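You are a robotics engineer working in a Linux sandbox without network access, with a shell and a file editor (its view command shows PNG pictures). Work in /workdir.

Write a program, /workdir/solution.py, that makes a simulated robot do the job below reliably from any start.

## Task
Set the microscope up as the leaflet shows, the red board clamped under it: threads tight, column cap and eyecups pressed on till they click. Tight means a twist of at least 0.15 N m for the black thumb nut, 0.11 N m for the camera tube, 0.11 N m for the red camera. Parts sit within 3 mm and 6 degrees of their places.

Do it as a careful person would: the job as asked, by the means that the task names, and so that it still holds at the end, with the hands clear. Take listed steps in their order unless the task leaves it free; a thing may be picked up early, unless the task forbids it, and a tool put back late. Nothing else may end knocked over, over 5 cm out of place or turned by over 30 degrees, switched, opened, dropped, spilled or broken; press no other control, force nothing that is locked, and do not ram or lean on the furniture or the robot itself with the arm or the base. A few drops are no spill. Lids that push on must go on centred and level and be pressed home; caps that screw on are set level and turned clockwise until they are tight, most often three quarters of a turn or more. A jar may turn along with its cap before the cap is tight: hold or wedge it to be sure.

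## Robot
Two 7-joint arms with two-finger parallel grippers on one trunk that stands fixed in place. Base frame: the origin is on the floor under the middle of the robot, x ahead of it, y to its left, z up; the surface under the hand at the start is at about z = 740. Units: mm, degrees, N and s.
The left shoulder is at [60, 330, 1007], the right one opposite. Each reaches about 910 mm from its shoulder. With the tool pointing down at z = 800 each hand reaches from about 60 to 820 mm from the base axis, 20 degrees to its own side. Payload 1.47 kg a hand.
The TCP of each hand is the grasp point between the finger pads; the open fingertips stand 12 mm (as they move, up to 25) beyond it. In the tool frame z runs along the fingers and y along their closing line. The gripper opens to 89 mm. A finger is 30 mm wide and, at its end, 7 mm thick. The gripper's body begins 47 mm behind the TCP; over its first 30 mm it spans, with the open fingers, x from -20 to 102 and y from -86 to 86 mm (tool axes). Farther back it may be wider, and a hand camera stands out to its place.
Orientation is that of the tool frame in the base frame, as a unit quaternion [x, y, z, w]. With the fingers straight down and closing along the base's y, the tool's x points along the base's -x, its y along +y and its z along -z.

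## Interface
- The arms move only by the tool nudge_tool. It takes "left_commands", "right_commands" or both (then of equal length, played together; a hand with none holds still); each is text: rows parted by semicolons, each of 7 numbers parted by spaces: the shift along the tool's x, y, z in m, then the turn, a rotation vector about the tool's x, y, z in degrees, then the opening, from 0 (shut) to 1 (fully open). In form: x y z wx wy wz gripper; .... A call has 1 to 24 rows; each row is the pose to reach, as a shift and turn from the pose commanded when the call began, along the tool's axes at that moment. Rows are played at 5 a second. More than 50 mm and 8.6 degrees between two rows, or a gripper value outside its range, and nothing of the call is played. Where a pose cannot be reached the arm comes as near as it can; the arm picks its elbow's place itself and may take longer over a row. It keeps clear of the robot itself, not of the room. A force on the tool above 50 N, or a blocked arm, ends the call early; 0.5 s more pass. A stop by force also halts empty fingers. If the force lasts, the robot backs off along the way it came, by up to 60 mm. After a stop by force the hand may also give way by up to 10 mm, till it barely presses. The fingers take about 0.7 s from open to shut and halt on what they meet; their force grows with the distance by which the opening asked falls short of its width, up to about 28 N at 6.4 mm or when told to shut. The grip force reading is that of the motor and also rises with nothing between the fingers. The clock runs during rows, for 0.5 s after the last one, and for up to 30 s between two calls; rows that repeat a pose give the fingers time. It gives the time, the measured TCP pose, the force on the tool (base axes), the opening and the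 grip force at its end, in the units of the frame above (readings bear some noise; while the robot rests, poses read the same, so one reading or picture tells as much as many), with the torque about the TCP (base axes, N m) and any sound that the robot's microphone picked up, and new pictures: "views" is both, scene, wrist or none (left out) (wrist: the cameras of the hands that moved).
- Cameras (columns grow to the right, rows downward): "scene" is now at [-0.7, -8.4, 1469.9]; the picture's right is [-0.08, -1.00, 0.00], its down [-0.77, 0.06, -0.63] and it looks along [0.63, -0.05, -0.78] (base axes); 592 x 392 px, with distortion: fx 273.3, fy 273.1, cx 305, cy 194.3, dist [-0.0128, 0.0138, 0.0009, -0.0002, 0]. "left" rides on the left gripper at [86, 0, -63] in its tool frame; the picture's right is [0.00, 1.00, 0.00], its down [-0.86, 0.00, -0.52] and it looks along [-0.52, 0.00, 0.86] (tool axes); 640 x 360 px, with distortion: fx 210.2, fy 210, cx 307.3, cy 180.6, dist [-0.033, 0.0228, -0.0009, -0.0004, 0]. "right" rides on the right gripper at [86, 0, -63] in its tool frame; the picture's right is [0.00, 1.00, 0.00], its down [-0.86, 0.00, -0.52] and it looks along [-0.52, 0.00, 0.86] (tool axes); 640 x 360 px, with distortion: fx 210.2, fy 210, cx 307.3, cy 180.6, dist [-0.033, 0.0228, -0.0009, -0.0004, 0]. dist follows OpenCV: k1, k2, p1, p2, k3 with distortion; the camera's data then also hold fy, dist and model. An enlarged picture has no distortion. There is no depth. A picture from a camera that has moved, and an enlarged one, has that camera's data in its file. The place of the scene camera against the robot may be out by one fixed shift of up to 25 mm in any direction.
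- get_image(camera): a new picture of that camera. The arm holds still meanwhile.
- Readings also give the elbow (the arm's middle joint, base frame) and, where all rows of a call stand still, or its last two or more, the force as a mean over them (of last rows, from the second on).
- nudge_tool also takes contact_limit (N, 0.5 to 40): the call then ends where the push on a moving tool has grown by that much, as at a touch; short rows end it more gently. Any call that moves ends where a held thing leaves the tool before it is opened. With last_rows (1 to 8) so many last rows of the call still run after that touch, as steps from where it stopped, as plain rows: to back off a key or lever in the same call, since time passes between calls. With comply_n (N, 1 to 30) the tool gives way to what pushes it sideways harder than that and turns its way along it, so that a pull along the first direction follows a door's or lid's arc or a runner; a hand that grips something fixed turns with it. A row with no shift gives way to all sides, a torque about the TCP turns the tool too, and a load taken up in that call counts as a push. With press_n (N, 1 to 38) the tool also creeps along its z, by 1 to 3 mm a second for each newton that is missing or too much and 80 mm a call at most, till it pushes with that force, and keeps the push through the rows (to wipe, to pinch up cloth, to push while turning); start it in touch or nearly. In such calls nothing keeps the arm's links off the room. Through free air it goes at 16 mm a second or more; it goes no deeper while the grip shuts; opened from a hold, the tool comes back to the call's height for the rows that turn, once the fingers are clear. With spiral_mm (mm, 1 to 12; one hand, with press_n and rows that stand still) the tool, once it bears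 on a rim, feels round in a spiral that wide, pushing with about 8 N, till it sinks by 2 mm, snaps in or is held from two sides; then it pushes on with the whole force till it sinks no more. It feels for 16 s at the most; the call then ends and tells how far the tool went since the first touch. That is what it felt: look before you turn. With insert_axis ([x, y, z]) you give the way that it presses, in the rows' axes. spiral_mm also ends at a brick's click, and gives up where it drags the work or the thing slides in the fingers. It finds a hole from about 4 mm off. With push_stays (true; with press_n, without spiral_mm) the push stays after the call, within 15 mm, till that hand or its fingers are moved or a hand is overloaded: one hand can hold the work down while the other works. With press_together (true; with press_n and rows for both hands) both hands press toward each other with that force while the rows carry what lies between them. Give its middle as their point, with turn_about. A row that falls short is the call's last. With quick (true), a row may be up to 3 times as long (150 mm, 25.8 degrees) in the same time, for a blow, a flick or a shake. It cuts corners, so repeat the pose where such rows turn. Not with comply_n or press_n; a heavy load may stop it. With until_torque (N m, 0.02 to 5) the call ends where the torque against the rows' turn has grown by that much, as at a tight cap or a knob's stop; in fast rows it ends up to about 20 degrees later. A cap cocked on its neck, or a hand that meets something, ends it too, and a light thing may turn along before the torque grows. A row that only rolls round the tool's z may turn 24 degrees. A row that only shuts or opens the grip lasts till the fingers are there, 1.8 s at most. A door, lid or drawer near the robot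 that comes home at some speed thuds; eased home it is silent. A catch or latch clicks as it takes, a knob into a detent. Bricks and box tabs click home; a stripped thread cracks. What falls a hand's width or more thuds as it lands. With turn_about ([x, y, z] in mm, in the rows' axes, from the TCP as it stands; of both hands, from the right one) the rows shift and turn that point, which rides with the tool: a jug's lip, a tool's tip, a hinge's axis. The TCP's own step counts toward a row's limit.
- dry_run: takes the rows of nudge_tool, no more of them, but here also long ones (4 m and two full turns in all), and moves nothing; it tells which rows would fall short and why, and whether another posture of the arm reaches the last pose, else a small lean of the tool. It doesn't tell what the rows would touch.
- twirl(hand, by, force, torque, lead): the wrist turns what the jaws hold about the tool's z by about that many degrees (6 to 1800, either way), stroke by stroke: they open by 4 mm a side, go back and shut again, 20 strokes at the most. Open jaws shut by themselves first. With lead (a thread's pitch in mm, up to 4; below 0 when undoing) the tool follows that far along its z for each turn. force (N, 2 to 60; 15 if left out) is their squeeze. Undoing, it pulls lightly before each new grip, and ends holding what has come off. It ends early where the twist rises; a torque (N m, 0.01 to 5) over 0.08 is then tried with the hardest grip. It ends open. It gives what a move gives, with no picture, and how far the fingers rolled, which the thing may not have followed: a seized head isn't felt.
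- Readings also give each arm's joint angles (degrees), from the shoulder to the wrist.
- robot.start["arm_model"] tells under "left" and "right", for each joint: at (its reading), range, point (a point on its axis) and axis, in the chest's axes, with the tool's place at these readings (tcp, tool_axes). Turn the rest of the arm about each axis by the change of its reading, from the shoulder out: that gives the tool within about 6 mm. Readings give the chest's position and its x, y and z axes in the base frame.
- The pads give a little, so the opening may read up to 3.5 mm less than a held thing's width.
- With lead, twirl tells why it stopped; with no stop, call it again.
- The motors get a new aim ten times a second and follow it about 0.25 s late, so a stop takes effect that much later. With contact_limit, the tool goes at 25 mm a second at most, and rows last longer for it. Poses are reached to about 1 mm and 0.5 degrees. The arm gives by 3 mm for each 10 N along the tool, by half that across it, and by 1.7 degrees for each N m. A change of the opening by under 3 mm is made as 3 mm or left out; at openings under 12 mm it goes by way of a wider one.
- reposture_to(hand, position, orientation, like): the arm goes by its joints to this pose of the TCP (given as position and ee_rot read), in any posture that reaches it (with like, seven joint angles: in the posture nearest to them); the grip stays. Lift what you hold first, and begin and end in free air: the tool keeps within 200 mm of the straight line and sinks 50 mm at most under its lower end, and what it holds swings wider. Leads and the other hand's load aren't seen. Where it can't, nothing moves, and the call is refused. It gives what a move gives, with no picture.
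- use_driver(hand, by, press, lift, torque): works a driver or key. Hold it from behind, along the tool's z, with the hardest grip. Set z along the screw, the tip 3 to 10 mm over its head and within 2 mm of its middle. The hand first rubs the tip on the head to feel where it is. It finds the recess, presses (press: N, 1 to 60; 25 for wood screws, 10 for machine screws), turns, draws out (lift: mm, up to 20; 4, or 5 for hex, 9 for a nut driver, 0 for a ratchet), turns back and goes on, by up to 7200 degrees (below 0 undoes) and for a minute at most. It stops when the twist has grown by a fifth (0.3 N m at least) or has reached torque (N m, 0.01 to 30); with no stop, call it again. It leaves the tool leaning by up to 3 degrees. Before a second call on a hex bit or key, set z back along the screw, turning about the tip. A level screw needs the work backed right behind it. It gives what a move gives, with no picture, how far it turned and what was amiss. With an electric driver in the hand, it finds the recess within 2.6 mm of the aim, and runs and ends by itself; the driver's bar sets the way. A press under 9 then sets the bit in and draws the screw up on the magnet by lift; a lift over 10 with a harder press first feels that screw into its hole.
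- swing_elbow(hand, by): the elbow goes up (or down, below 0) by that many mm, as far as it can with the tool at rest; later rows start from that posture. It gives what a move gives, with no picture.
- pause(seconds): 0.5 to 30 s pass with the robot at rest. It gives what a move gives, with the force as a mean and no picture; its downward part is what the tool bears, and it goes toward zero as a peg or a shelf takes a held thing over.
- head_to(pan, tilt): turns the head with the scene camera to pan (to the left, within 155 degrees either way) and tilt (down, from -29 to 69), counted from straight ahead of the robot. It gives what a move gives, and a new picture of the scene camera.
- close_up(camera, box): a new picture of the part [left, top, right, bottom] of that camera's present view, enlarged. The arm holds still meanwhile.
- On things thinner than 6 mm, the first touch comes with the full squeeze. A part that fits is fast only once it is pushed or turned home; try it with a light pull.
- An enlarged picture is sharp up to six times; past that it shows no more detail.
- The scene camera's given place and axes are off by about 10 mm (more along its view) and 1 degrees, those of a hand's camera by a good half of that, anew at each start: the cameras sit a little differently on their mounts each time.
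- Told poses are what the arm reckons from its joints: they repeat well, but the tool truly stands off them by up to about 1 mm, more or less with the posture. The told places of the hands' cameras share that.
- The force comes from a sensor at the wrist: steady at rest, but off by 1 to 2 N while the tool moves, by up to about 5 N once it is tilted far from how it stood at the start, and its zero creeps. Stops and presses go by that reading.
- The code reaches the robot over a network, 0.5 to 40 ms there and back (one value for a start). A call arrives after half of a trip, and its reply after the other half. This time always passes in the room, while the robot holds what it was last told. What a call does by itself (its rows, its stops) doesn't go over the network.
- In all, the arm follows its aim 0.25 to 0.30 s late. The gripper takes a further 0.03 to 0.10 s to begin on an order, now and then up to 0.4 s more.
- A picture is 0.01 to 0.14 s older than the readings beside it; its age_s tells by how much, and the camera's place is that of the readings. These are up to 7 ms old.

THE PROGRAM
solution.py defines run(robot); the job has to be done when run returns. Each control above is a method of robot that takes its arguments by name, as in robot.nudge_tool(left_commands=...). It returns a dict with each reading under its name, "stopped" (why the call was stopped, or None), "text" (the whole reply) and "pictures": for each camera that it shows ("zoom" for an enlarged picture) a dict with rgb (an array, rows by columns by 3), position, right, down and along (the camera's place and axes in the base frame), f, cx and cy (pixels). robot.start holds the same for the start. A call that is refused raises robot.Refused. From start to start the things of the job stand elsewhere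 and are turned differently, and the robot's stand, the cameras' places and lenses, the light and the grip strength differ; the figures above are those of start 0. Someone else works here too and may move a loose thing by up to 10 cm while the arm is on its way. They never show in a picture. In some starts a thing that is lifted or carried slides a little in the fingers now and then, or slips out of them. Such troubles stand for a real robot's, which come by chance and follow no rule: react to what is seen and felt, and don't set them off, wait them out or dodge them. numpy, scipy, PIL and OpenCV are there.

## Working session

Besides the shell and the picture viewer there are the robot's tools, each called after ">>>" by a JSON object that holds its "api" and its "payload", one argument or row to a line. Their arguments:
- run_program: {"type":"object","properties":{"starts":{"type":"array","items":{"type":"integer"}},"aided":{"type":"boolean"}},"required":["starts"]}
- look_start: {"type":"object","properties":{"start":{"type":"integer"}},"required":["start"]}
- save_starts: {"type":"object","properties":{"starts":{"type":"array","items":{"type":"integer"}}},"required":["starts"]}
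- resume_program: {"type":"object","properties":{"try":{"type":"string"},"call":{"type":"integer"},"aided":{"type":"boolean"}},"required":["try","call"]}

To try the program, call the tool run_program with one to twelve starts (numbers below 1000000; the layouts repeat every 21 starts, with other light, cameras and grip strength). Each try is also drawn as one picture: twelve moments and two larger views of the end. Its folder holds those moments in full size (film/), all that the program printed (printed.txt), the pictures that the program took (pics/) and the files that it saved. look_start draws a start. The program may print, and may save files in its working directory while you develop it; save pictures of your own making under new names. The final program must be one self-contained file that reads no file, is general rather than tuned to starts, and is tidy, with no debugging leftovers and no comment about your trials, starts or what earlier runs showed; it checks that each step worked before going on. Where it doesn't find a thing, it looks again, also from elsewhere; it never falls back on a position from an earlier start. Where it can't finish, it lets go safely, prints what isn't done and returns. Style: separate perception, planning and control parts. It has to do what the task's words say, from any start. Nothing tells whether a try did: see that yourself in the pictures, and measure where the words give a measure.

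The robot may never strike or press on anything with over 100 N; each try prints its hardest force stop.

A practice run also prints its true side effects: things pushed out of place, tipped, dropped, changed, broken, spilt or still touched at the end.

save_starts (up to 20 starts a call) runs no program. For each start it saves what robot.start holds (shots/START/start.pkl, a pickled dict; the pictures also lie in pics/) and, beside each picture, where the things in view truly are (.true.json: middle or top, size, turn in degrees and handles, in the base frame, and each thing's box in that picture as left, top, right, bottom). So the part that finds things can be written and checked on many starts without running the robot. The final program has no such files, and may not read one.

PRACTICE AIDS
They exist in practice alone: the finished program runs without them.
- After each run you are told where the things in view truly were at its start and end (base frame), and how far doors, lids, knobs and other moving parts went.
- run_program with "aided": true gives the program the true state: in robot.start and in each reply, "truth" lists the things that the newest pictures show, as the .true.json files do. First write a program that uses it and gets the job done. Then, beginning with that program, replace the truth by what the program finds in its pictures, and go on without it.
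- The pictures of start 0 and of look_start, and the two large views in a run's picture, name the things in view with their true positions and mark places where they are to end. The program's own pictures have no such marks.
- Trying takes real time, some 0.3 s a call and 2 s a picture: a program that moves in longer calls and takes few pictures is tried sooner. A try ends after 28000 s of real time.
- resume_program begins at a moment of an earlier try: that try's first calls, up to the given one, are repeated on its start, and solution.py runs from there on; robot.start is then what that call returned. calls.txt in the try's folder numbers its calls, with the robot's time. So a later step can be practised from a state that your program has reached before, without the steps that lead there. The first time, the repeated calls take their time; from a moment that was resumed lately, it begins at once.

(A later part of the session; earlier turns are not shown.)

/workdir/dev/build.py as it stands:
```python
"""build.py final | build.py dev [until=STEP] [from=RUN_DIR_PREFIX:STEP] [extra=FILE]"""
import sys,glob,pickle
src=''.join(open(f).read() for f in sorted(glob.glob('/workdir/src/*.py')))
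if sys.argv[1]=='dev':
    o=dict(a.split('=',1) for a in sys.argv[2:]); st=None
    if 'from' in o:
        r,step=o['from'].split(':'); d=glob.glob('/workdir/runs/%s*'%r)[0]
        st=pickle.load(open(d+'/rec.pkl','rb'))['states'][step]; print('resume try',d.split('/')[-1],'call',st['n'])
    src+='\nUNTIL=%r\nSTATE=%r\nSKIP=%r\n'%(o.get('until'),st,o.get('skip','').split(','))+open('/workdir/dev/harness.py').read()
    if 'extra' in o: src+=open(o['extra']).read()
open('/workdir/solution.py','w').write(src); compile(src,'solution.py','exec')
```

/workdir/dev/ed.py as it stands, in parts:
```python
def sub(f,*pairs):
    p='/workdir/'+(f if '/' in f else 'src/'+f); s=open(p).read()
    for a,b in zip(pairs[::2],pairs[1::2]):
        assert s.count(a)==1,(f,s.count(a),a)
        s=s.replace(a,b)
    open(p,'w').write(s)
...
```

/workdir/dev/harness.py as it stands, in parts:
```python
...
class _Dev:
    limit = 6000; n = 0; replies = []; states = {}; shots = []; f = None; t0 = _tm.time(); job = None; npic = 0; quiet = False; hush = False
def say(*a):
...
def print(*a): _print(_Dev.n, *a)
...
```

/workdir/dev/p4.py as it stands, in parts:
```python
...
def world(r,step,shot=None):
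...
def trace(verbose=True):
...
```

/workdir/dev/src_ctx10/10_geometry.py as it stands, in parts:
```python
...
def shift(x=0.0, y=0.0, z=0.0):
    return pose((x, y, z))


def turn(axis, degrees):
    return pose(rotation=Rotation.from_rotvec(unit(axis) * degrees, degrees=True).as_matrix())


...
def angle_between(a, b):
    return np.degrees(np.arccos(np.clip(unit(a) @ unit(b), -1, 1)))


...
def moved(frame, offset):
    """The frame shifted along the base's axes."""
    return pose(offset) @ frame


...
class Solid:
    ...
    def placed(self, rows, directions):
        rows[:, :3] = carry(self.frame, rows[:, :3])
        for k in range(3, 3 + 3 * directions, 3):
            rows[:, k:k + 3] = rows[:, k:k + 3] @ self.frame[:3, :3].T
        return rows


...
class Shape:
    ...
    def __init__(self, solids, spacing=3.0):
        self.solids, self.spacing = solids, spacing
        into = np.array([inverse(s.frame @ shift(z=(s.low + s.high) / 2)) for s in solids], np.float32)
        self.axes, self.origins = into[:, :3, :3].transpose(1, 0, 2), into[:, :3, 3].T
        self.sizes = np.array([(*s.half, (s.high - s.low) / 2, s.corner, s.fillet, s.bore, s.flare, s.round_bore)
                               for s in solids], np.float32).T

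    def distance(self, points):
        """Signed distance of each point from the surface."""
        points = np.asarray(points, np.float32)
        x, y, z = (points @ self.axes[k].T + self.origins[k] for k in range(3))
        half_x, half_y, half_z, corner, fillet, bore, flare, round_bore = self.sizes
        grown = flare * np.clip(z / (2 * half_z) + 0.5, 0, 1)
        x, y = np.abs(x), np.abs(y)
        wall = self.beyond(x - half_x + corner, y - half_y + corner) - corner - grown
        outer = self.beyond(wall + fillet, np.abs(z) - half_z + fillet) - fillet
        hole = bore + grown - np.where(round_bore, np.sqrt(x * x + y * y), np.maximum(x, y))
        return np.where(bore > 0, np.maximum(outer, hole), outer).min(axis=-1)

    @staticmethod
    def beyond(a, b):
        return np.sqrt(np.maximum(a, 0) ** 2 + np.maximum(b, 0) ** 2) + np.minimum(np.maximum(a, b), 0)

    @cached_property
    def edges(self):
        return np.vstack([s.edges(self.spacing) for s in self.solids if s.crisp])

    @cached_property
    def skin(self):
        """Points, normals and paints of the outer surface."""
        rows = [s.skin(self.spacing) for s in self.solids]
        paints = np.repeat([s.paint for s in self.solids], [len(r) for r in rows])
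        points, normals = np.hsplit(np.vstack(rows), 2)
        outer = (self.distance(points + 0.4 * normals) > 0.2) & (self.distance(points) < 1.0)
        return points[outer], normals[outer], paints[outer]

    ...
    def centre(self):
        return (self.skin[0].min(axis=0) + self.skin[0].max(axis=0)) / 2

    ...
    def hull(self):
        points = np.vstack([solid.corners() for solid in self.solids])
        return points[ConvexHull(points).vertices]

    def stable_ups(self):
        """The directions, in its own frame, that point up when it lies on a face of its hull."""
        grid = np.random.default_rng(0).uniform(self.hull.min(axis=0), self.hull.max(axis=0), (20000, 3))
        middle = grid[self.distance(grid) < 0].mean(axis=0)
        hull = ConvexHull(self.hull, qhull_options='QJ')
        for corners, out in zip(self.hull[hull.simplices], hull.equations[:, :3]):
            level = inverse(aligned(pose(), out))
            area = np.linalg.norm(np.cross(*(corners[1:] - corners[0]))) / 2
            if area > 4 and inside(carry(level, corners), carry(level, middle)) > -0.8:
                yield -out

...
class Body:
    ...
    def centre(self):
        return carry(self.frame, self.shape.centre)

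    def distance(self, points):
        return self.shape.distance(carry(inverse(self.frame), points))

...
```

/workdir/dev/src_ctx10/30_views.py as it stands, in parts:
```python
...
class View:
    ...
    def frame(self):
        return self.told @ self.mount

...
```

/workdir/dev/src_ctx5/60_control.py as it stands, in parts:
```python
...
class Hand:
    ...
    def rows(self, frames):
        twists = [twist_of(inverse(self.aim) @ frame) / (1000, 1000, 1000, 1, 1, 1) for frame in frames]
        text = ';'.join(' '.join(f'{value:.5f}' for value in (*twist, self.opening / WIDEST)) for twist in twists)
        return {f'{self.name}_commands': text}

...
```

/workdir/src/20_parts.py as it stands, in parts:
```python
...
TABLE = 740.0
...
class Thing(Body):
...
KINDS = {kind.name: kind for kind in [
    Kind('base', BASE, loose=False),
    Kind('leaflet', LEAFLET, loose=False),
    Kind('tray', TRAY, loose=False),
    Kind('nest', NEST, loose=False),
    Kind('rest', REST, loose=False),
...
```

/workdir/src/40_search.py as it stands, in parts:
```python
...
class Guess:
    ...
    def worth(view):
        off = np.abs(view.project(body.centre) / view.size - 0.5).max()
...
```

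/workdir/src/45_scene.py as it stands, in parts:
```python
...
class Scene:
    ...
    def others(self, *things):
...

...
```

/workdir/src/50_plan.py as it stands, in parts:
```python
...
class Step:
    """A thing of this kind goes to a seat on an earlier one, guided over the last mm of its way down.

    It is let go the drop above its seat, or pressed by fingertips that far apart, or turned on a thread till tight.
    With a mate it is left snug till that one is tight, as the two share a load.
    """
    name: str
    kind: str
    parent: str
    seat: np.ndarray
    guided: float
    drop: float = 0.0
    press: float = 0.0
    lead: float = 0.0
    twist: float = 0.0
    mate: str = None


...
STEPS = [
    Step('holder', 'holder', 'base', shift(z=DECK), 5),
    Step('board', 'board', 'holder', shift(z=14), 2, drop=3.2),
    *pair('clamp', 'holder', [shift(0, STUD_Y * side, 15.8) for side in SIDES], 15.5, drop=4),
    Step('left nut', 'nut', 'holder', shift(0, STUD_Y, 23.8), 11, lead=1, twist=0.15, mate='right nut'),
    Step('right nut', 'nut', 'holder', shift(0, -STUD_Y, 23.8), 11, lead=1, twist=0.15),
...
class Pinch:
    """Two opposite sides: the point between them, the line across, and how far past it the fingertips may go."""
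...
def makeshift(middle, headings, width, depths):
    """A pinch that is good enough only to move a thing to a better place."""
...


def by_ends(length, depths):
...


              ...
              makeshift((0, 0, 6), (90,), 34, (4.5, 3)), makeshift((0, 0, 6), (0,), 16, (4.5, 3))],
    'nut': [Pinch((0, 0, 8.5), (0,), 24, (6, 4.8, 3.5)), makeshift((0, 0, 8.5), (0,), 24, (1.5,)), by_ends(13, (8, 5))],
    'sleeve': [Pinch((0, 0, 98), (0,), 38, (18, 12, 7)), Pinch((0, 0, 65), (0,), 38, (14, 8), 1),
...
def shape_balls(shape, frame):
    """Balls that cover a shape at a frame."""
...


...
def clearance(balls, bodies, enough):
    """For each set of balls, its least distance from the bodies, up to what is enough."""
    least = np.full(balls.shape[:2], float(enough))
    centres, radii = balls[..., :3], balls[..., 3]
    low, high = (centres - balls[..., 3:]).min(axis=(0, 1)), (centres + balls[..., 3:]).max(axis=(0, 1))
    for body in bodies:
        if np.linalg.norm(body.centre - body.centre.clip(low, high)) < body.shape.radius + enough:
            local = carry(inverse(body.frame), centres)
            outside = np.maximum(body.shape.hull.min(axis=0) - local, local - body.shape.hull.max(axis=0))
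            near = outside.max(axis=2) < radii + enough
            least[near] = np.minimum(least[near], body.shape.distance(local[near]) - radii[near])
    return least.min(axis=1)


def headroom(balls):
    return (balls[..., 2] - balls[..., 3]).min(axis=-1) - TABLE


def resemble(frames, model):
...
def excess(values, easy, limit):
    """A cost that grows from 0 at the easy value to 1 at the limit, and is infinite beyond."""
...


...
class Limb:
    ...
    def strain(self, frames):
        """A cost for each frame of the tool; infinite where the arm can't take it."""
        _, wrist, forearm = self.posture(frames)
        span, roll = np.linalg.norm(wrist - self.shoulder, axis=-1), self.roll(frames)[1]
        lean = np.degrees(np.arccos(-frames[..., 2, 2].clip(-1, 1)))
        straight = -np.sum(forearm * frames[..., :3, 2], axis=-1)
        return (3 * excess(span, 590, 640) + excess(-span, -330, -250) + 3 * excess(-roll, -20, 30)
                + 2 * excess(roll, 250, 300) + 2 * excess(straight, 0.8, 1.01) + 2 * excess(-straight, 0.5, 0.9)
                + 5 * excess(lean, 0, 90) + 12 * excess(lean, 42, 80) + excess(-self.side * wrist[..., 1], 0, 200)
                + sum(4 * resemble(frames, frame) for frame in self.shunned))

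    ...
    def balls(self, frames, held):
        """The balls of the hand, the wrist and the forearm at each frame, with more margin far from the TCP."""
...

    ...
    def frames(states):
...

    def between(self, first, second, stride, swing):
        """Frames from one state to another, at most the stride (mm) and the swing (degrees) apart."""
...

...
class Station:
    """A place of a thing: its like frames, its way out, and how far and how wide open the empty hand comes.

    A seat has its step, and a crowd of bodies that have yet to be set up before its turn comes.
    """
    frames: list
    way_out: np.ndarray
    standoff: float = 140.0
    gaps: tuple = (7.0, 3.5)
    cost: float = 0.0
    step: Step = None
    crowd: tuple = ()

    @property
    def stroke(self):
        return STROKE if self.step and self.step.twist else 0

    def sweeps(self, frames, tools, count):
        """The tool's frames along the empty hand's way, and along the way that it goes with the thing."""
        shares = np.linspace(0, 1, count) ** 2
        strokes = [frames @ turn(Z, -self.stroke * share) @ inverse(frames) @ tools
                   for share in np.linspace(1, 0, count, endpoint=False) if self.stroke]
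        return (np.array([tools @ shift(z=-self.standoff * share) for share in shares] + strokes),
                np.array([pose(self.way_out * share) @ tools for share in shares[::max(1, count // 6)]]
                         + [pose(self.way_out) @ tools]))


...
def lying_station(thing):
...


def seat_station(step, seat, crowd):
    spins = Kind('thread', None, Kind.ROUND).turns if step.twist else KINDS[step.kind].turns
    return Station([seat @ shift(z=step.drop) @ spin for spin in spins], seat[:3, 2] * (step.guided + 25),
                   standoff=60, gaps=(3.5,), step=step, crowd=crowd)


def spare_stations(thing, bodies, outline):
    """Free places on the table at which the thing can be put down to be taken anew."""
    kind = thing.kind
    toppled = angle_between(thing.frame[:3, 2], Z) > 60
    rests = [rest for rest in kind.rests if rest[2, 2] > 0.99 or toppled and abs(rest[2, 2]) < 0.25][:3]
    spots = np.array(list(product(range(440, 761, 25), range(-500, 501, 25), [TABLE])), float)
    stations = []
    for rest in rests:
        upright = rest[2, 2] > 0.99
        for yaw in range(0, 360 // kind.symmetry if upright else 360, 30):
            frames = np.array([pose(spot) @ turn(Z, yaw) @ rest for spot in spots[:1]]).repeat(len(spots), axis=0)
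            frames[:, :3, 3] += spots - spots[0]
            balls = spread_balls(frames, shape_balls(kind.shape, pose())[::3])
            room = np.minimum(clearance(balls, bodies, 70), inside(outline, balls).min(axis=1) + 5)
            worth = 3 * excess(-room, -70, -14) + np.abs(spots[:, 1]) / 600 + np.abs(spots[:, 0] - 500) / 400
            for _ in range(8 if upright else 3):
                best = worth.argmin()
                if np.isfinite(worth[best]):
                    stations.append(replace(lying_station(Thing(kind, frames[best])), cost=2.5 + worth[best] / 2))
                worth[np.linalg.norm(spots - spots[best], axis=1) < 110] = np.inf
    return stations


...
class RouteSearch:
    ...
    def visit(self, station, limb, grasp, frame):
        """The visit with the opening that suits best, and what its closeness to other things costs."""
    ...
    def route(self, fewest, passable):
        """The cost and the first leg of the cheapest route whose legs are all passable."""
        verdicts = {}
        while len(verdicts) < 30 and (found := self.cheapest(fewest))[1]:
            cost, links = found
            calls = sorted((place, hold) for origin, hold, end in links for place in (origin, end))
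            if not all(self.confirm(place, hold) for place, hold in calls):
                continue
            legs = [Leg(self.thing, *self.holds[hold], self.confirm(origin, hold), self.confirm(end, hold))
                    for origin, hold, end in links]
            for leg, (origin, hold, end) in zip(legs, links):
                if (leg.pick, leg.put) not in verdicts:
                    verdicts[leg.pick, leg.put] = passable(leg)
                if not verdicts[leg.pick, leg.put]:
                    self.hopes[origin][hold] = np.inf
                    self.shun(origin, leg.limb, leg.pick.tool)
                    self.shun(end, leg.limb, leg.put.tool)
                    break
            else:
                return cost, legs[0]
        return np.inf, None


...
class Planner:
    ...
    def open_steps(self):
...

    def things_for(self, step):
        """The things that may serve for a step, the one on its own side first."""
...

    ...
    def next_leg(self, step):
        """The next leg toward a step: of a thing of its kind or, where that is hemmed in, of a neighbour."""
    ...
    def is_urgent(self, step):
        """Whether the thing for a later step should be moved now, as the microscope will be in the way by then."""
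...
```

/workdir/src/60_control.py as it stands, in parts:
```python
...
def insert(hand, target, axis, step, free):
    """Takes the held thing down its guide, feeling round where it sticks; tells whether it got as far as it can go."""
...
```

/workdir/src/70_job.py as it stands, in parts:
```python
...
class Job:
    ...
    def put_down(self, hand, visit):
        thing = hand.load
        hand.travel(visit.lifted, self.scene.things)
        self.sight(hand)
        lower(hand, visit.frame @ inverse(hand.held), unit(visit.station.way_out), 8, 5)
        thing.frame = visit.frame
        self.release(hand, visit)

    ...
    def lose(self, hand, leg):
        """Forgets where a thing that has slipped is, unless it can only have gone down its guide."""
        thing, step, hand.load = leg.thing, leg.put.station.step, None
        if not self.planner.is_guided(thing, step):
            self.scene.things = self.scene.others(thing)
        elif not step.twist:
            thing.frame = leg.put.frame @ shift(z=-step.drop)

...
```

```bash
cd /workdir/dev; export OMP_NUM_THREADS=1 OPENBLAS_NUM_THREADS=1; cat /tmp/mock0.txt; tail -3 /tmp/mock.log | cut -c1-200; pgrep -fa mock.py; cat ../runs/020_start*/log.txt | grep "^ plan" | awk '{k=$3; for(i=1;i<=NF;i++) if ($i ~ /^l[0-9]+$/) {v=substr($i,2)+0; if (v>50) print k, v}}' | sort | uniq -c | awk '{printf "%s:%s×%s ", $2,$3,$1}'; echo; cat p1.py | cut -c1-200
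```

```text
  #303 t433 nudge r20 p(300.0 -480.0 1060.0) F(0.0 0.0 0.0) T(0.00 0.00 0.00) w38.0 g0  
  #304 t433 repos r1 p(300.0 -480.0 1060.0) F(0.0 0.0 0.0) T(0.00 0.00 0.00) w38.0 g0  
 plan 15.2s tube right w29 g104/4.3 (776,-354,754 l21 r199 o43)>(674,-482,754 l15 r289 o43)
10852 timeout 560 python3 mock.py 0
lamp:60×2 tube:59×6 zoom:59×2 zoom:60×1 
from lib import *
ST=pickle.load(open('/workdir/shots/0/start.pkl','rb'))
LIMBS=[Limb(n,Joints(ST['arm_model'][n],ST['chest position'])) for n in ('left','right')]
def desc(l):
    def v(x):
        s=l.limb.state(x.tool); return '(%d,%d l%d r%d o%d)'%(x.frame[0,3],x.frame[1,3],np.hypot(*s[3:5]),l.limb.roll(x.tool)[1],x.opening)
    return '%s %s g%d/%.1f %s>%s'%(l.thing.kind.name,l.limb.name[0],angle_between(l.grasp.tool[:3,2],-Z),l.grasp.cost,v(l.pick),v(l.put))
def scene(s):
    sc=Scene(); sc.things=[Thing(KINDS[n],f) for n,f in pickle.load(open('det/%d.pkl'%s,'rb'))]; sc.outline=pickle.load(open('det/o%d.pkl'%s,'rb'))
    sc.placed={'base':[t for t in sc.things if t.kind.name=='base'][0]}
    for t in sc.things:
        if t.kind.loose and t.kind.name!='arm' and (t.kind.unrest(t.frame)<8 or t.kind.name=='clamp'): t.frame=t.kind.righted(t.kind.levelled(t.frame))
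        if t.kind.loose: sc.settle(t,t.centre+Z)
    return sc
def sim(s,full):
    sc=scene(s); P=Planner(LIMBS,sc); o=[]; t00=time.time(); costs=[]
    old=P.route
    def route(*a,**k):
        r=old(*a,**k); costs.append(round(float(r[0]),1)); return r
    P.route=route
    for st in STEPS:
        if st.name=='arm':
            U=P.open_steps()[1:]
            for _ in range(2):
                U=[u for u in U if P.is_urgent(u)]; V=[]
                for later in U[::-1]:
                    t0=time.time(); costs.clear(); l=P.early_leg(later)
                    if l: l.thing.frame=l.put.frame
                    else: V.append(later)
                    o.append('EARLY %s %s %s %.0fs'%(later.name,l and desc(l),costs,time.time()-t0))
                U=V
        t0=time.time(); txt=[]; costs.clear()
        for _ in range(5):
            l=P.next_leg(st)
            if not l: txt.append('NO ROUTE' if P.things_for(st) else 'MISSING'); break
            txt.append(desc(l)); l.thing.frame=l.put.frame
            if l.put.station.step: break
        th=l.thing if l else (P.things_for(st)+[Thing(KINDS[st.kind],pose())])[0]
        if th not in sc.things: sc.things.append(th)
        th.frame=sc.placed[st.parent].frame@st.seat; sc.placed[st.name]=th
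        if st.press and l:
            f=P.pressing_frame(l.limb,th,st.press,l.put.tool); txt[-1]+=' press '+('NONE' if f is None else '%d'%angle_between(f[:3,2],-th.frame[:3,2]))
        if full or not l or len(txt)>1 or costs[0]>9 or 'NONE' in txt[-1]: o.append('%s: %s %s %.0fs'%(st.name,' | '.join(txt),costs,time.time()-t0))
    n=[len(list(P.survey_frames(l,k))) for k in range(3) for l in LIMBS]
    print(s,sc.placed['base'].frame[:2,3].round(),n,'%.0fs'%(time.time()-t00),'\n   '+'\n   '.join(o),flush=True)
if __name__=='__main__':
    for s in map(int,sys.argv[1:]): sim(s,len(sys.argv)==2)
```

```bash
cd /workdir/dev; export OMP_NUM_THREADS=1 OPENBLAS_NUM_THREADS=1; pkill -f mock.py; cat > /tmp/t2.py <<'EOF'
import sys; sys.path.insert(0,'/workdir/dev')
from p4 import *
import cProfile,pstats
sc,P,step=world(sys.argv[1],'arm')
trace(len(sys.argv)>2)
pr=cProfile.Profile(); pr.enable()
for st in P.open_steps()[1:]:
    t=time.time(); u=P.is_urgent(st); print('=====',st.name,u,'%.0fs'%(time.time()-t),flush=True)
pr.disable(); pstats.Stats(pr).sort_stats('tottime').print_stats(6)
EOF
timeout 500 python3 /tmp/t2.py 020_start0 v 2>&1 | cut -c1-170 | grep -v "^  route" | tail -70
```

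```text
    ok  right w34 g14/1.0 (426,-233,740 l14 r36 o48)>(697,-90,944 l14 r202 o41) way way way 1.1s
  ->2.3 right w34 g14/1.0 (426,-233,740 l14 r36 o48)>(697,-90,944 l14 r202 o41) visits 45 left at source 212 2s
===== cap False 2s
    ok  left w46 g27/1.5 (813,146,740 l28 r152 o60)>(600,-90,861 l27 r225 o53) way way way 1.1s
  ->2.6 left w46 g27/1.5 (813,146,740 l28 r152 o60)>(600,-90,861 l27 r225 o53) visits 4 left at source 580 1s
===== zoom False 1s
    BAD right w54 g0/0.0 (481,158,749 l34 r144 o68)>(597,-90,950 l0 r203 o61) way way way spare 10 j3=165 @18% j6min 19 clear 30 room 30 1.5s
    BAD left w54 g22/1.2 (481,158,749 l40 r148 o68)>(597,-90,950 l21 r42 o61) way way way spare 6 j3=169 @17% j6min 38 clear 30 room 30 1.2s
    BAD right w54 g21/1.2 (481,158,749 l40 r130 o68)>(597,-90,950 l21 r206 o61) way way way spare -36 j7=211 @57% j6min -109 clear 30 room 30 1.5s
    BAD left w54 g27/1.4 (481,158,749 l43 r-27 o68)>(597,-90,950 l27 r224 o61) way way way spare -2 j7=-177 @31% j6min 36 clear 30 room 30 1.9s
    BAD right w54 g0/0.6 (481,158,749 l34 r144 o68)>(597,-90,950 l0 r203 o61) way way way spare 10 j3=165 @18% j6min 20 clear 30 room 30 1.1s
    BAD left w54 g27/1.4 (481,158,749 l43 r152 o68)>(597,-90,950 l27 r44 o61) way way way spare 7 j3=168 @16% j6min 45 clear 30 room 30 1.3s
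    BAD right w54 g21/1.8 (481,158,749 l40 r130 o68)>(597,-90,950 l21 r207 o61) way way way spare -75 j1=-250 @99% j6min -128 clear 30 room 30 1.5s
    BAD left w54 g27/2.0 (481,158,749 l43 r-27 o68)>(597,-90,950 l27 r224 o61) way way way spare -2 j7=-177 @31% j6min 37 clear 30 room 30 1.9s
    ok  right w54 g0/1.1 (481,158,749 l34 r144 o68)>(597,-90,950 l0 r203 o61) way way way 1.1s
  ->14.4 right w54 g0/1.1 (481,158,749 l34 r144 o68)>(597,-90,950 l0 r203 o61) visits 82 left at source 1076 13s
    BAD right w54 g0/0.0 (481,158,749 l34 r144 o68)>(597,-90,950 l0 r203 o61) way way way spare 10 j3=165 @18% j6min 19 clear 30 room 30 0.8s
    BAD left w54 g22/1.2 (481,158,749 l40 r148 o68)>(597,-90,950 l21 r42 o61) way way way spare 6 j3=169 @18% j6min 38 clear 30 room 30 0.8s
    BAD right w54 g21/1.2 (481,158,749 l40 r130 o68)>(597,-90,950 l21 r206 o61) way way way spare -24 j7=199 @70% j6min -104 clear 30 room 30 1.1s
    BAD left w54 g27/1.4 (481,158,749 l43 r-27 o68)>(597,-90,950 l27 r224 o61) way way way spare -2 j7=-177 @32% j6min 36 clear 30 room 30 1.2s
    BAD right w54 g0/0.6 (481,158,749 l34 r144 o68)>(597,-90,950 l0 r203 o61) way way way spare 10 j3=165 @18% j6min 20 clear 30 room 30 0.7s
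    BAD left w54 g27/1.4 (481,158,749 l43 r152 o68)>(597,-90,950 l27 r44 o61) way way way spare 7 j3=168 @16% j6min 45 clear 30 room 30 0.8s
    BAD right w54 g21/1.8 (481,158,749 l40 r130 o68)>(597,-90,950 l21 r207 o61) way way way spare -71 j4=-74 @70% j6min -128 clear 30 room 30 1.0s
    BAD left w54 g27/2.0 (481,158,749 l43 r-27 o68)>(597,-90,950 l27 r224 o61) way way way spare -2 j7=-177 @32% j6min 37 clear 30 room 30 1.1s
    ok  right w54 g0/1.1 (481,158,749 l34 r144 o68)>(597,-90,950 l0 r203 o61) way way way 0.6s
  ->14.4 right w54 g0/1.1 (481,158,749 l34 r144 o68)>(597,-90,950 l0 r203 o61) visits 82 left at source 1076 8s
===== head False 22s
    ok  left w30 g0/0.4 (463,371,740 l0 r202 o44)>(560,-60,1014 l29 r243 o37) way way way 1.2s
  ->1.2 left w30 g0/0.4 (463,371,740 l0 r202 o44)>(560,-60,1014 l29 r243 o37) visits 228 left at source 227 3s
===== left eyepiece False 3s
    ok  right w30 g0/0.4 (452,-25,746 l0 r77 o44)>(561,-122,1014 l29 r195 o37) way way way 2.9s
  ->1.2 right w30 g0/0.4 (452,-25,746 l0 r77 o44)>(561,-122,1014 l29 r195 o37) visits 480 left at source 298 8s
===== right eyepiece False 8s
    ok  right w35 g0/0.0 (455,-114,740 l0 r143 o49)>(539,-60,1051 l29 r202 o42) way way way 5.0s
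  ->1.2 right w35 g0/0.0 (455,-114,740 l0 r143 o49)>(539,-60,1051 l29 r202 o42) visits 440 left at source 204 10s
===== left eyecup False 10s
    ok  right w35 g0/0.0 (579,-617,740 l0 r232 o49)>(540,-122,1051 l29 r195 o42) way way way 1.8s
  ->1.2 right w35 g0/0.0 (579,-617,740 l0 r232 o49)>(540,-122,1051 l29 r195 o42) visits 188 left at source 102 4s
===== right eyecup False 4s
  ->inf None visits 0 left at source 141 0s
===== tube True 0s
    ok  right w46 g14/0.6 (744,-552,740 l14 r214 o60)>(615,-90,1047 l14 r138 o69) way way way 1.4s
  ->0.9 right w46 g14/0.6 (744,-552,740 l14 r214 o60)>(615,-90,1047 l14 r138 o69) visits 2 left at source 127 1s
===== camera False 2s
    BAD right w24 g49/3.0 (769,-244,740 l49 r94 o38)>(599,5,759 l49 r224 o31) way way way spare -131 j3=306 @60% j6min -11 clear 30 room 30 15.0s
    BAD right w24 g42/2.4 (769,-244,740 l41 r96 o38)>(599,5,759 l41 r222 o31) way way way spare 19 j3=156 @52% j6min 3 clear 30 room 30 12.5s
    BAD right w24 g49/2.7 (769,-244,740 l49 r95 o38)>(599,5,759 l49 r223 o31) way way way spare -132 j3=307 @60% j6min -11 clear 30 room 30 13.4s
    BAD right w24 g49/2.3 (769,-244,740 l49 r95 o38)>(599,5,759 l49 r223 o31) way way way spare -132 j3=307 @62% j6min -12 clear 30 room 30 13.7s
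  ->inf None visits 184 left at source 586 56s
===== left lamp True 56s
    ok  right w24 g7/1.0 (687,-412,740 l8 r5 o38)>(600,-186,759 l7 r280 o31) way way way 3.2s
  ->2.2 right w24 g7/1.0 (687,-412,740 l8 r5 o38)>(600,-186,759 l7 r280 o31) visits 153 left at source 934 4s
===== right lamp False 4s
         34902244 function calls (34902213 primitive calls) in 111.559 seconds

   Ordered by: internal time
   List reduced from 302 to 6 due to restriction <6>

   ncalls  tottime  percall  cumtime  percall filename:lineno(function)
  1042627   39.354    0.000   39.354    0.000 {method 'reduce' of 'numpy.ufunc' objects}
    14392   15.692    0.001   84.590    0.006 /workdir/src/50_plan.py:180(clearance)
   133545   10.285    0.000   20.901    0.000 /workdir/src/10_geometry.py:205(distance)
   831466    8.792    0.000    8.944    0.000 /workdir/src/10_geometry.py:44(carry)
   267090    4.247    0.000    4.247    0.000 /workdir/src/10_geometry.py:217(beyond)
   534180    2.827    0.000    2.827    0.000 /workdir/src/10_geometry.py:208(<genexpr>)
```

```bash
cd /workdir/dev; export OMP_NUM_THREADS=1 OPENBLAS_NUM_THREADS=1; cat > /tmp/e5.py <<'EOF'
from ed import *
sub('10_geometry.py', "into[:, :3, :3].transpose(1, 0, 2), into[:, :3, 3].T", "into[:, :3, :3].transpose(1, 0, 2), into[:, :3, 3:].transpose(1, 0, 2)",
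"for s in solids], np.float32).T\n", "for s in solids], np.float32).T[..., None]\n",
"""        points = np.asarray(points, np.float32)
        x, y, z = (points @ self.axes[k].T + self.origins[k] for k in range(3))
""", """        x, y, z = self.axes @ np.asarray(points, np.float32).T + self.origins
""", "outer).min(axis=-1)", "outer).min(axis=0)",
"""    def stable_ups(self):""", """    @cached_property
    def bounds(self):
        return self.hull.min(axis=0), self.hull.max(axis=0)

    def stable_ups(self):""", "uniform(self.hull.min(axis=0), self.hull.max(axis=0), (20000, 3))", "uniform(*self.bounds, (20000, 3))")
between('50_plan.py', "    least = np.full(balls.shape[:2], float(enough))", "\n\n\ndef headroom", """    rows = np.ascontiguousarray(balls.reshape(-1, 4).T)
    centres, radii, least = rows[:3], rows[3], np.full(rows.shape[1], float(enough))
    span = (centres - radii).min(axis=1), (centres + radii).max(axis=1)
    for body in bodies:
        centre, (low, high) = body.centre, body.shape.bounds
        if np.linalg.norm(centre - centre.clip(*span)) < body.shape.radius + enough:
            local = body.frame[:3, :3].T @ (centres - body.frame[:3, 3:])
            near = np.flatnonzero(np.maximum(low[:, None] - local, local - high[:, None]).max(axis=0) < radii + enough)
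            if len(near):
                least[near] = np.minimum(least[near], body.shape.distance(local[:, near].T) - radii[near])
    return least.reshape(balls.shape[:2]).min(axis=1)""")
sub('50_plan.py', "12 * excess(lean, 42, 80)", "20 * excess(lean, 42, 72)",
"""        while len(verdicts) < 30 and (found""", """        while list(verdicts.values()).count(False) < 25 and (found""",
"""            for leg, (origin, hold, end) in zip(legs, links):
""", """            for leg, (origin, hold, end) in sorted(zip(legs, links), key=lambda item: -item[0].lean):
""",
"""    @property
    def in_place(self):""", """    @property
    def lean(self):
        return max(angle_between(visit.tool[:3, 2], -Z) for visit in (self.pick, self.put))

    @property
    def in_place(self):""")
EOF
PYTHONPATH=. python3 /tmp/e5.py; (timeout 250 python3 p4.py 020_start11 "right nut" 132 2>&1 | cut -c1-200 | tail -7 > /tmp/o1.txt &); timeout 500 python3 /tmp/t2.py 020_start0 2>&1 | cut -c1-170 | grep -v "^  route\|^  ->" | tail -26; cat /tmp/o1.txt
```

```text
===== cap False 1s
===== zoom False 1s
===== head False 11s
===== left eyepiece False 2s
===== right eyepiece False 4s
===== left eyecup False 5s
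===== right eyecup False 2s
===== tube True 0s
===== camera False 1s
===== left lamp True 20s
===== right lamp False 2s
         30301763 function calls (30301711 primitive calls) in 46.958 seconds

   Ordered by: internal time
   List reduced from 305 to 6 due to restriction <6>

   ncalls  tottime  percall  cumtime  percall filename:lineno(function)
    81019    6.928    0.000   11.288    0.000 /workdir/src/10_geometry.py:205(distance)
    14274    6.172    0.000   21.749    0.002 /workdir/src/50_plan.py:180(clearance)
   162038    3.515    0.000    3.515    0.000 /workdir/src/10_geometry.py:216(beyond)
   748858    2.292    0.000    2.292    0.000 {method 'reduce' of 'numpy.ufunc' objects}
    22000    2.112    0.000   10.082    0.000 /workdir/src/50_plan.py:255(posture)


    BAD right w24 g22/1.5 (496,-471,751 l68 r98 o38)>(600,18,784 l21 r3 o31) way way way spare 15 j1=-160 @18% j6min 12 clear 30 room -8 0.8s
    BAD left w24 g22/1.5 (496,-21,751 l68 r275 o38)>(600,18,784 l21 r84 o31) way way way spare -33 j7=-208 @73% j6min 15 clear 30 room 30 1.0s
    BAD right w24 g22/1.5 (497,-24,751 l68 r239 o38)>(600,18,784 l21 r3 o31) way way way spare -10 j7=-185 @59% j6min 17 clear 30 room 30 1.0s
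    BAD right w24 g22/1.5 (489,-467,751 l68 r47 o38)>(600,18,784 l21 r3 o31) way way way spare 25 j2=93 @18% j6min 50 clear 30 room -76 1.1s
    BAD right w24 g22/1.5 (747,-199,751 l68 r196 o38)>(600,18,784 l21 r3 o31) way way way spare -9 j7=-184 @59% j6min -65 clear -5 room 30 0.9s
    BAD right w24 g22/1.5 (496,-28,751 l68 r273 o38)>(600,18,784 l21 r3 o31) way way way spare -10 j7=-185 @62% j6min 17 clear 30 room 30 1.3s
  ->inf None visits 679 left at source 186 10s
```

```bash
cd /workdir/dev; cat p2.py | cut -c1-220; cat > /tmp/e6.py <<'EOF'
from ed import *
sub('50_plan.py', "    step: Step = None\n", "    drop: float = 0.0\n    step: Step = None\n",
"standoff=60, gaps=(3.5,), step=step, crowd=crowd)", "standoff=60, gaps=(3.5,), drop=step.drop, step=step, crowd=crowd)",
"""                    stations.append(replace(lying_station(Thing(kind, frames[best])), cost=2.5 + worth[best] / 2))
""", """                    stations += [replace(lying_station(Thing(kind, moved(frames[best], drop * Z))),
                                         cost=2.5 + worth[best] / 2 + drop / 4, drop=drop) for drop in drops]
""",
"""        upright = rest[2, 2] > 0.99
""", """        upright = rest[2, 2] > 0.99
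        drops = (0, 6) if upright and toppled and kind.shape.bounds[1][2] < 17 else (0,)
""",
"makeshift((0, 0, 8.5), (0,), 24, (1.5,)), by_ends(13, (8, 5))],", "makeshift((0, 0, 8.5), (0,), 24, (1.5,)), by_ends(13, (8, 5)),\n            Pinch((0, 0, 2), (0,), 14.8, (1.5, -1), 6, 180, False)],")
sub('70_job.py', "        thing.frame = visit.frame\n", "        thing.frame = visit.rest\n", "thing.frame = leg.put.frame @ shift(z=-step.drop)", "thing.frame = leg.put.rest")
sub('50_plan.py', """    @property
    def hover(self):""", """    @property
    def rest(self):
        return moved(self.frame, -self.station.drop * Z)

    @property
    def hover(self):""")
EOF
PYTHONPATH=. python3 /tmp/e6.py;  export OMP_NUM_THREADS=1 OPENBLAS_NUM_THREADS=1; timeout 250 python3 p4.py 020_start11 "right nut" 132 2>&1 | cut -c1-200 | tail -5
```

```text
from p1 import *
from collections import Counter
def why(sc,th,station,B,n=150):
    holds=[(l,g) for l in LIMBS for g in grasps_of(th.kind)]
    R=RouteSearch(th,[station],holds,B); H=R.hopes[0]; c=Counter(); B=B+list(station.crowd)
    idx=np.argwhere(np.isfinite(H)); N=len(idx); idx=idx[np.random.default_rng(0).permutation(N)[:n]]; best=(np.inf,)
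    for h,v in idx:
        l,g=holds[h]; cost,vis=R.visit(station,l,g,station.frames[v]); tag=l.name[0]+':'
        if np.isfinite(cost): c[tag+'ok%d'%angle_between(g.tool[:3,2],-Z)]+=1; continue
        if not suits(th.kind,g,round(g.width+7,1)): c[tag+'self']+=1; continue
        e,la=station.sweeps(station.frames[v],station.frames[v]@g.tool,13); balls=l.balls(np.r_[e,la],hand_balls(round(g.width+7,1)))
        if headroom(balls).min()<1: c[tag+'table']+=1; continue
        b=min(B,key=lambda b:clearance(balls,[b],12).min()); part='/arm' if clearance(balls[:,:-6],[b],12).min()>.7 else ''; c[tag+getattr(b,'kind',KINDS['base']).name+part]+=1
        best=min(best,(-round(clearance(balls,[b],12).min(),1),tag,getattr(b,'kind',KINDS['base']).name,part,g.width,int(angle_between(vis.tool[:3,2] if vis else (station.frames[v]@g.tool)[:3,2],-Z))))
    print('   ',N,dict(c.most_common(9)),'nearest miss',best)
if __name__=='__main__':
    for a in sys.argv[1:]:
        s,k=a.split(':'); sc=scene(int(s))
        for th in sc.loose(KINDS[k]):
            print(s,k,th.centre.round(),'z',th.frame[:3,2],'yaw %d'%heading(th.frame[:3,0]),'base',sc.placed['base'].frame[1,3].round(), [(o.kind.name,o.centre.round().tolist()) for o in sc.others(th) if o.distance([th.c
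            why(sc,th,lying_station(th),sc.others(th))
    BAD left w24 g27/1.7 (497,-24,751 l62 r241 o38)>(465,-25,746 l27 r34 o38) way way way spare 3 j3=172 @24% j6min -2 clear 30 room 30 0.4s
    ok  right w24 g27/1.7 (461,-18,751 l62 r71 o38)>(465,-25,746 l27 r247 o38) way way way 0.4s
    ok  left w13 g89/5.6 (449,27,751 l7 r54 o27)>(461,-18,751 l7 r247 o27) way way way 0.3s
    ok  left w24 g0/0.3 (465,-25,746 l0 r26 o38)>(600,18,784 l0 r134 o31) way way way 0.4s
  ->35.2 left w13 g89/5.6 (449,27,751 l7 r54 o27)>(461,-18,751 l7 r247 o27) visits 1060 left at source 289 7s
```

```bash
cd /workdir/dev; for s in 0 3 6 7 9; do grep -E "^==" ../runs/020_start$s/log.txt | awk '{printf "%s:%s ", ($3=="call"?$2:$2 substr($3,1,4)), $NF}'; tail -2 ../runs/020_start$s/printed.txt | tr '\n' ' ' | cut -c1-150; echo; done; cat > p5.py <<'EOF'
"""p5.py RUN N [kinds]: can a thing dropped at random in each of its rests be brought to its seat?"""
from p4 import *
r=sys.argv[1]; N=int(sys.argv[2]); only=sys.argv[3:]; rng=np.random.default_rng(1)
for st in STEPS:
    if st.name.startswith('right') or only and st.kind not in only: continue
    k=KINDS[st.kind]
    for rest in k.rests:
        out=[]; t0=time.time()
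        for n in range(N):
            sc,P,_=world(r,'holder')
            for e in STEPS[:STEPS.index(st)]:
                t=P.things_for(e)[0]; t.frame=sc.placed[e.parent].frame@e.seat; sc.placed[e.name]=t
            th=P.things_for(st)[0]; sc.things=[t for t in sc.things if t is th or t.kind is not k or t in sc.placed.values()]
            while True:
                th.frame=shift(rng.uniform(440,780),rng.uniform(-400,400),TABLE)@turn(Z,rng.uniform(0,360))@rest
                if clearance(shape_balls(k.shape,th.frame)[None],sc.others(th),30)[0]>8: break
            at=th.centre[:2].round().astype(int); res='LOOP'; leans=[]
            for j in range(6):
                l=P.next_leg(st)
                if not l: res='NO@%d(%d,%d)'%(j,*at); break
                l.thing.frame=l.put.rest; leans.append(l.lean)
                if l.put.station.step: res='%d/l%d'%(j+1,max(leans)); break
            out.append(res)
        print(k.name,'tilt %.0f'%angle_between(rest[:3,2],Z),'up',rest[2,:3].round(1),' '.join(out),'%.0fs'%(time.time()-t0),flush=True)
EOF
sed -i 's/limit = 6000/limit = 6600/' harness.py; python3 build.py dev; export OMP_NUM_THREADS=1 OPENBLAS_NUM_THREADS=1; nohup nice -n 19 python3 p5.py 020_start0 3 > /tmp/p5.txt 2>&1 &
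sleep 45; cat /tmp/p5.txt
```

```text
holder:387s board:473s leftclam:519s rightclam:575s leftnut:633s rightnut:1195s sleeve:1701s arm:1793s cap:2543s zoom:2604s head:3230s  881 calls 881 placed 10 real 3435s 

holder:378s board:463s leftclam:516s rightclam:573s leftnut:631s rightnut:1018s sleeve:1407s arm:1568s cap:1994s zoom:2082s head:2126s lefteyep:2190s  592 calls 592 placed 11 real 2244s 

holder:387s board:468s leftclam:520s rightclam:575s leftnut:632s rightnut:1009s sleeve:1519s arm:1584s cap:2053s zoom:2122s head:2220s 729 Not done: head; left eyepiece; right eyepiece; left eyecup; right eyecup; tube; camera; left lamp; right lamp 729 calls 729 placed 10 real 2892s 

holder:381s board:737s leftclam:798s rightclam:873s leftnut:925s rightnut:1201s sleeve:1609s arm:1676s cap:2944s zoom:3215s head:3256s 782 Not done: head; left eyepiece; right eyepiece; left eyecup; right eyecup; tube; camera; left lamp; right lamp 782 calls 782 placed 10 real 3800s 

holder:503s board:571s leftclam:621s rightclam:690s leftnut:755s rightnut:1124s sleeve:1501s arm:1574s cap:2200s zoom:2715s head:2797s 889 Not done: head; left eyepiece; right eyepiece; left eyecup; right eyecup; tube; camera; left lamp; right lamp 889 calls 889 placed 10 real 3245s 

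holder tilt 0 up [0. 0. 1.] 1/l8 2/l7 1/l7 8s
holder tilt 90 up [-1. -0.  0.] 2/l47 2/l49 NO@0(560,354) 29s
```

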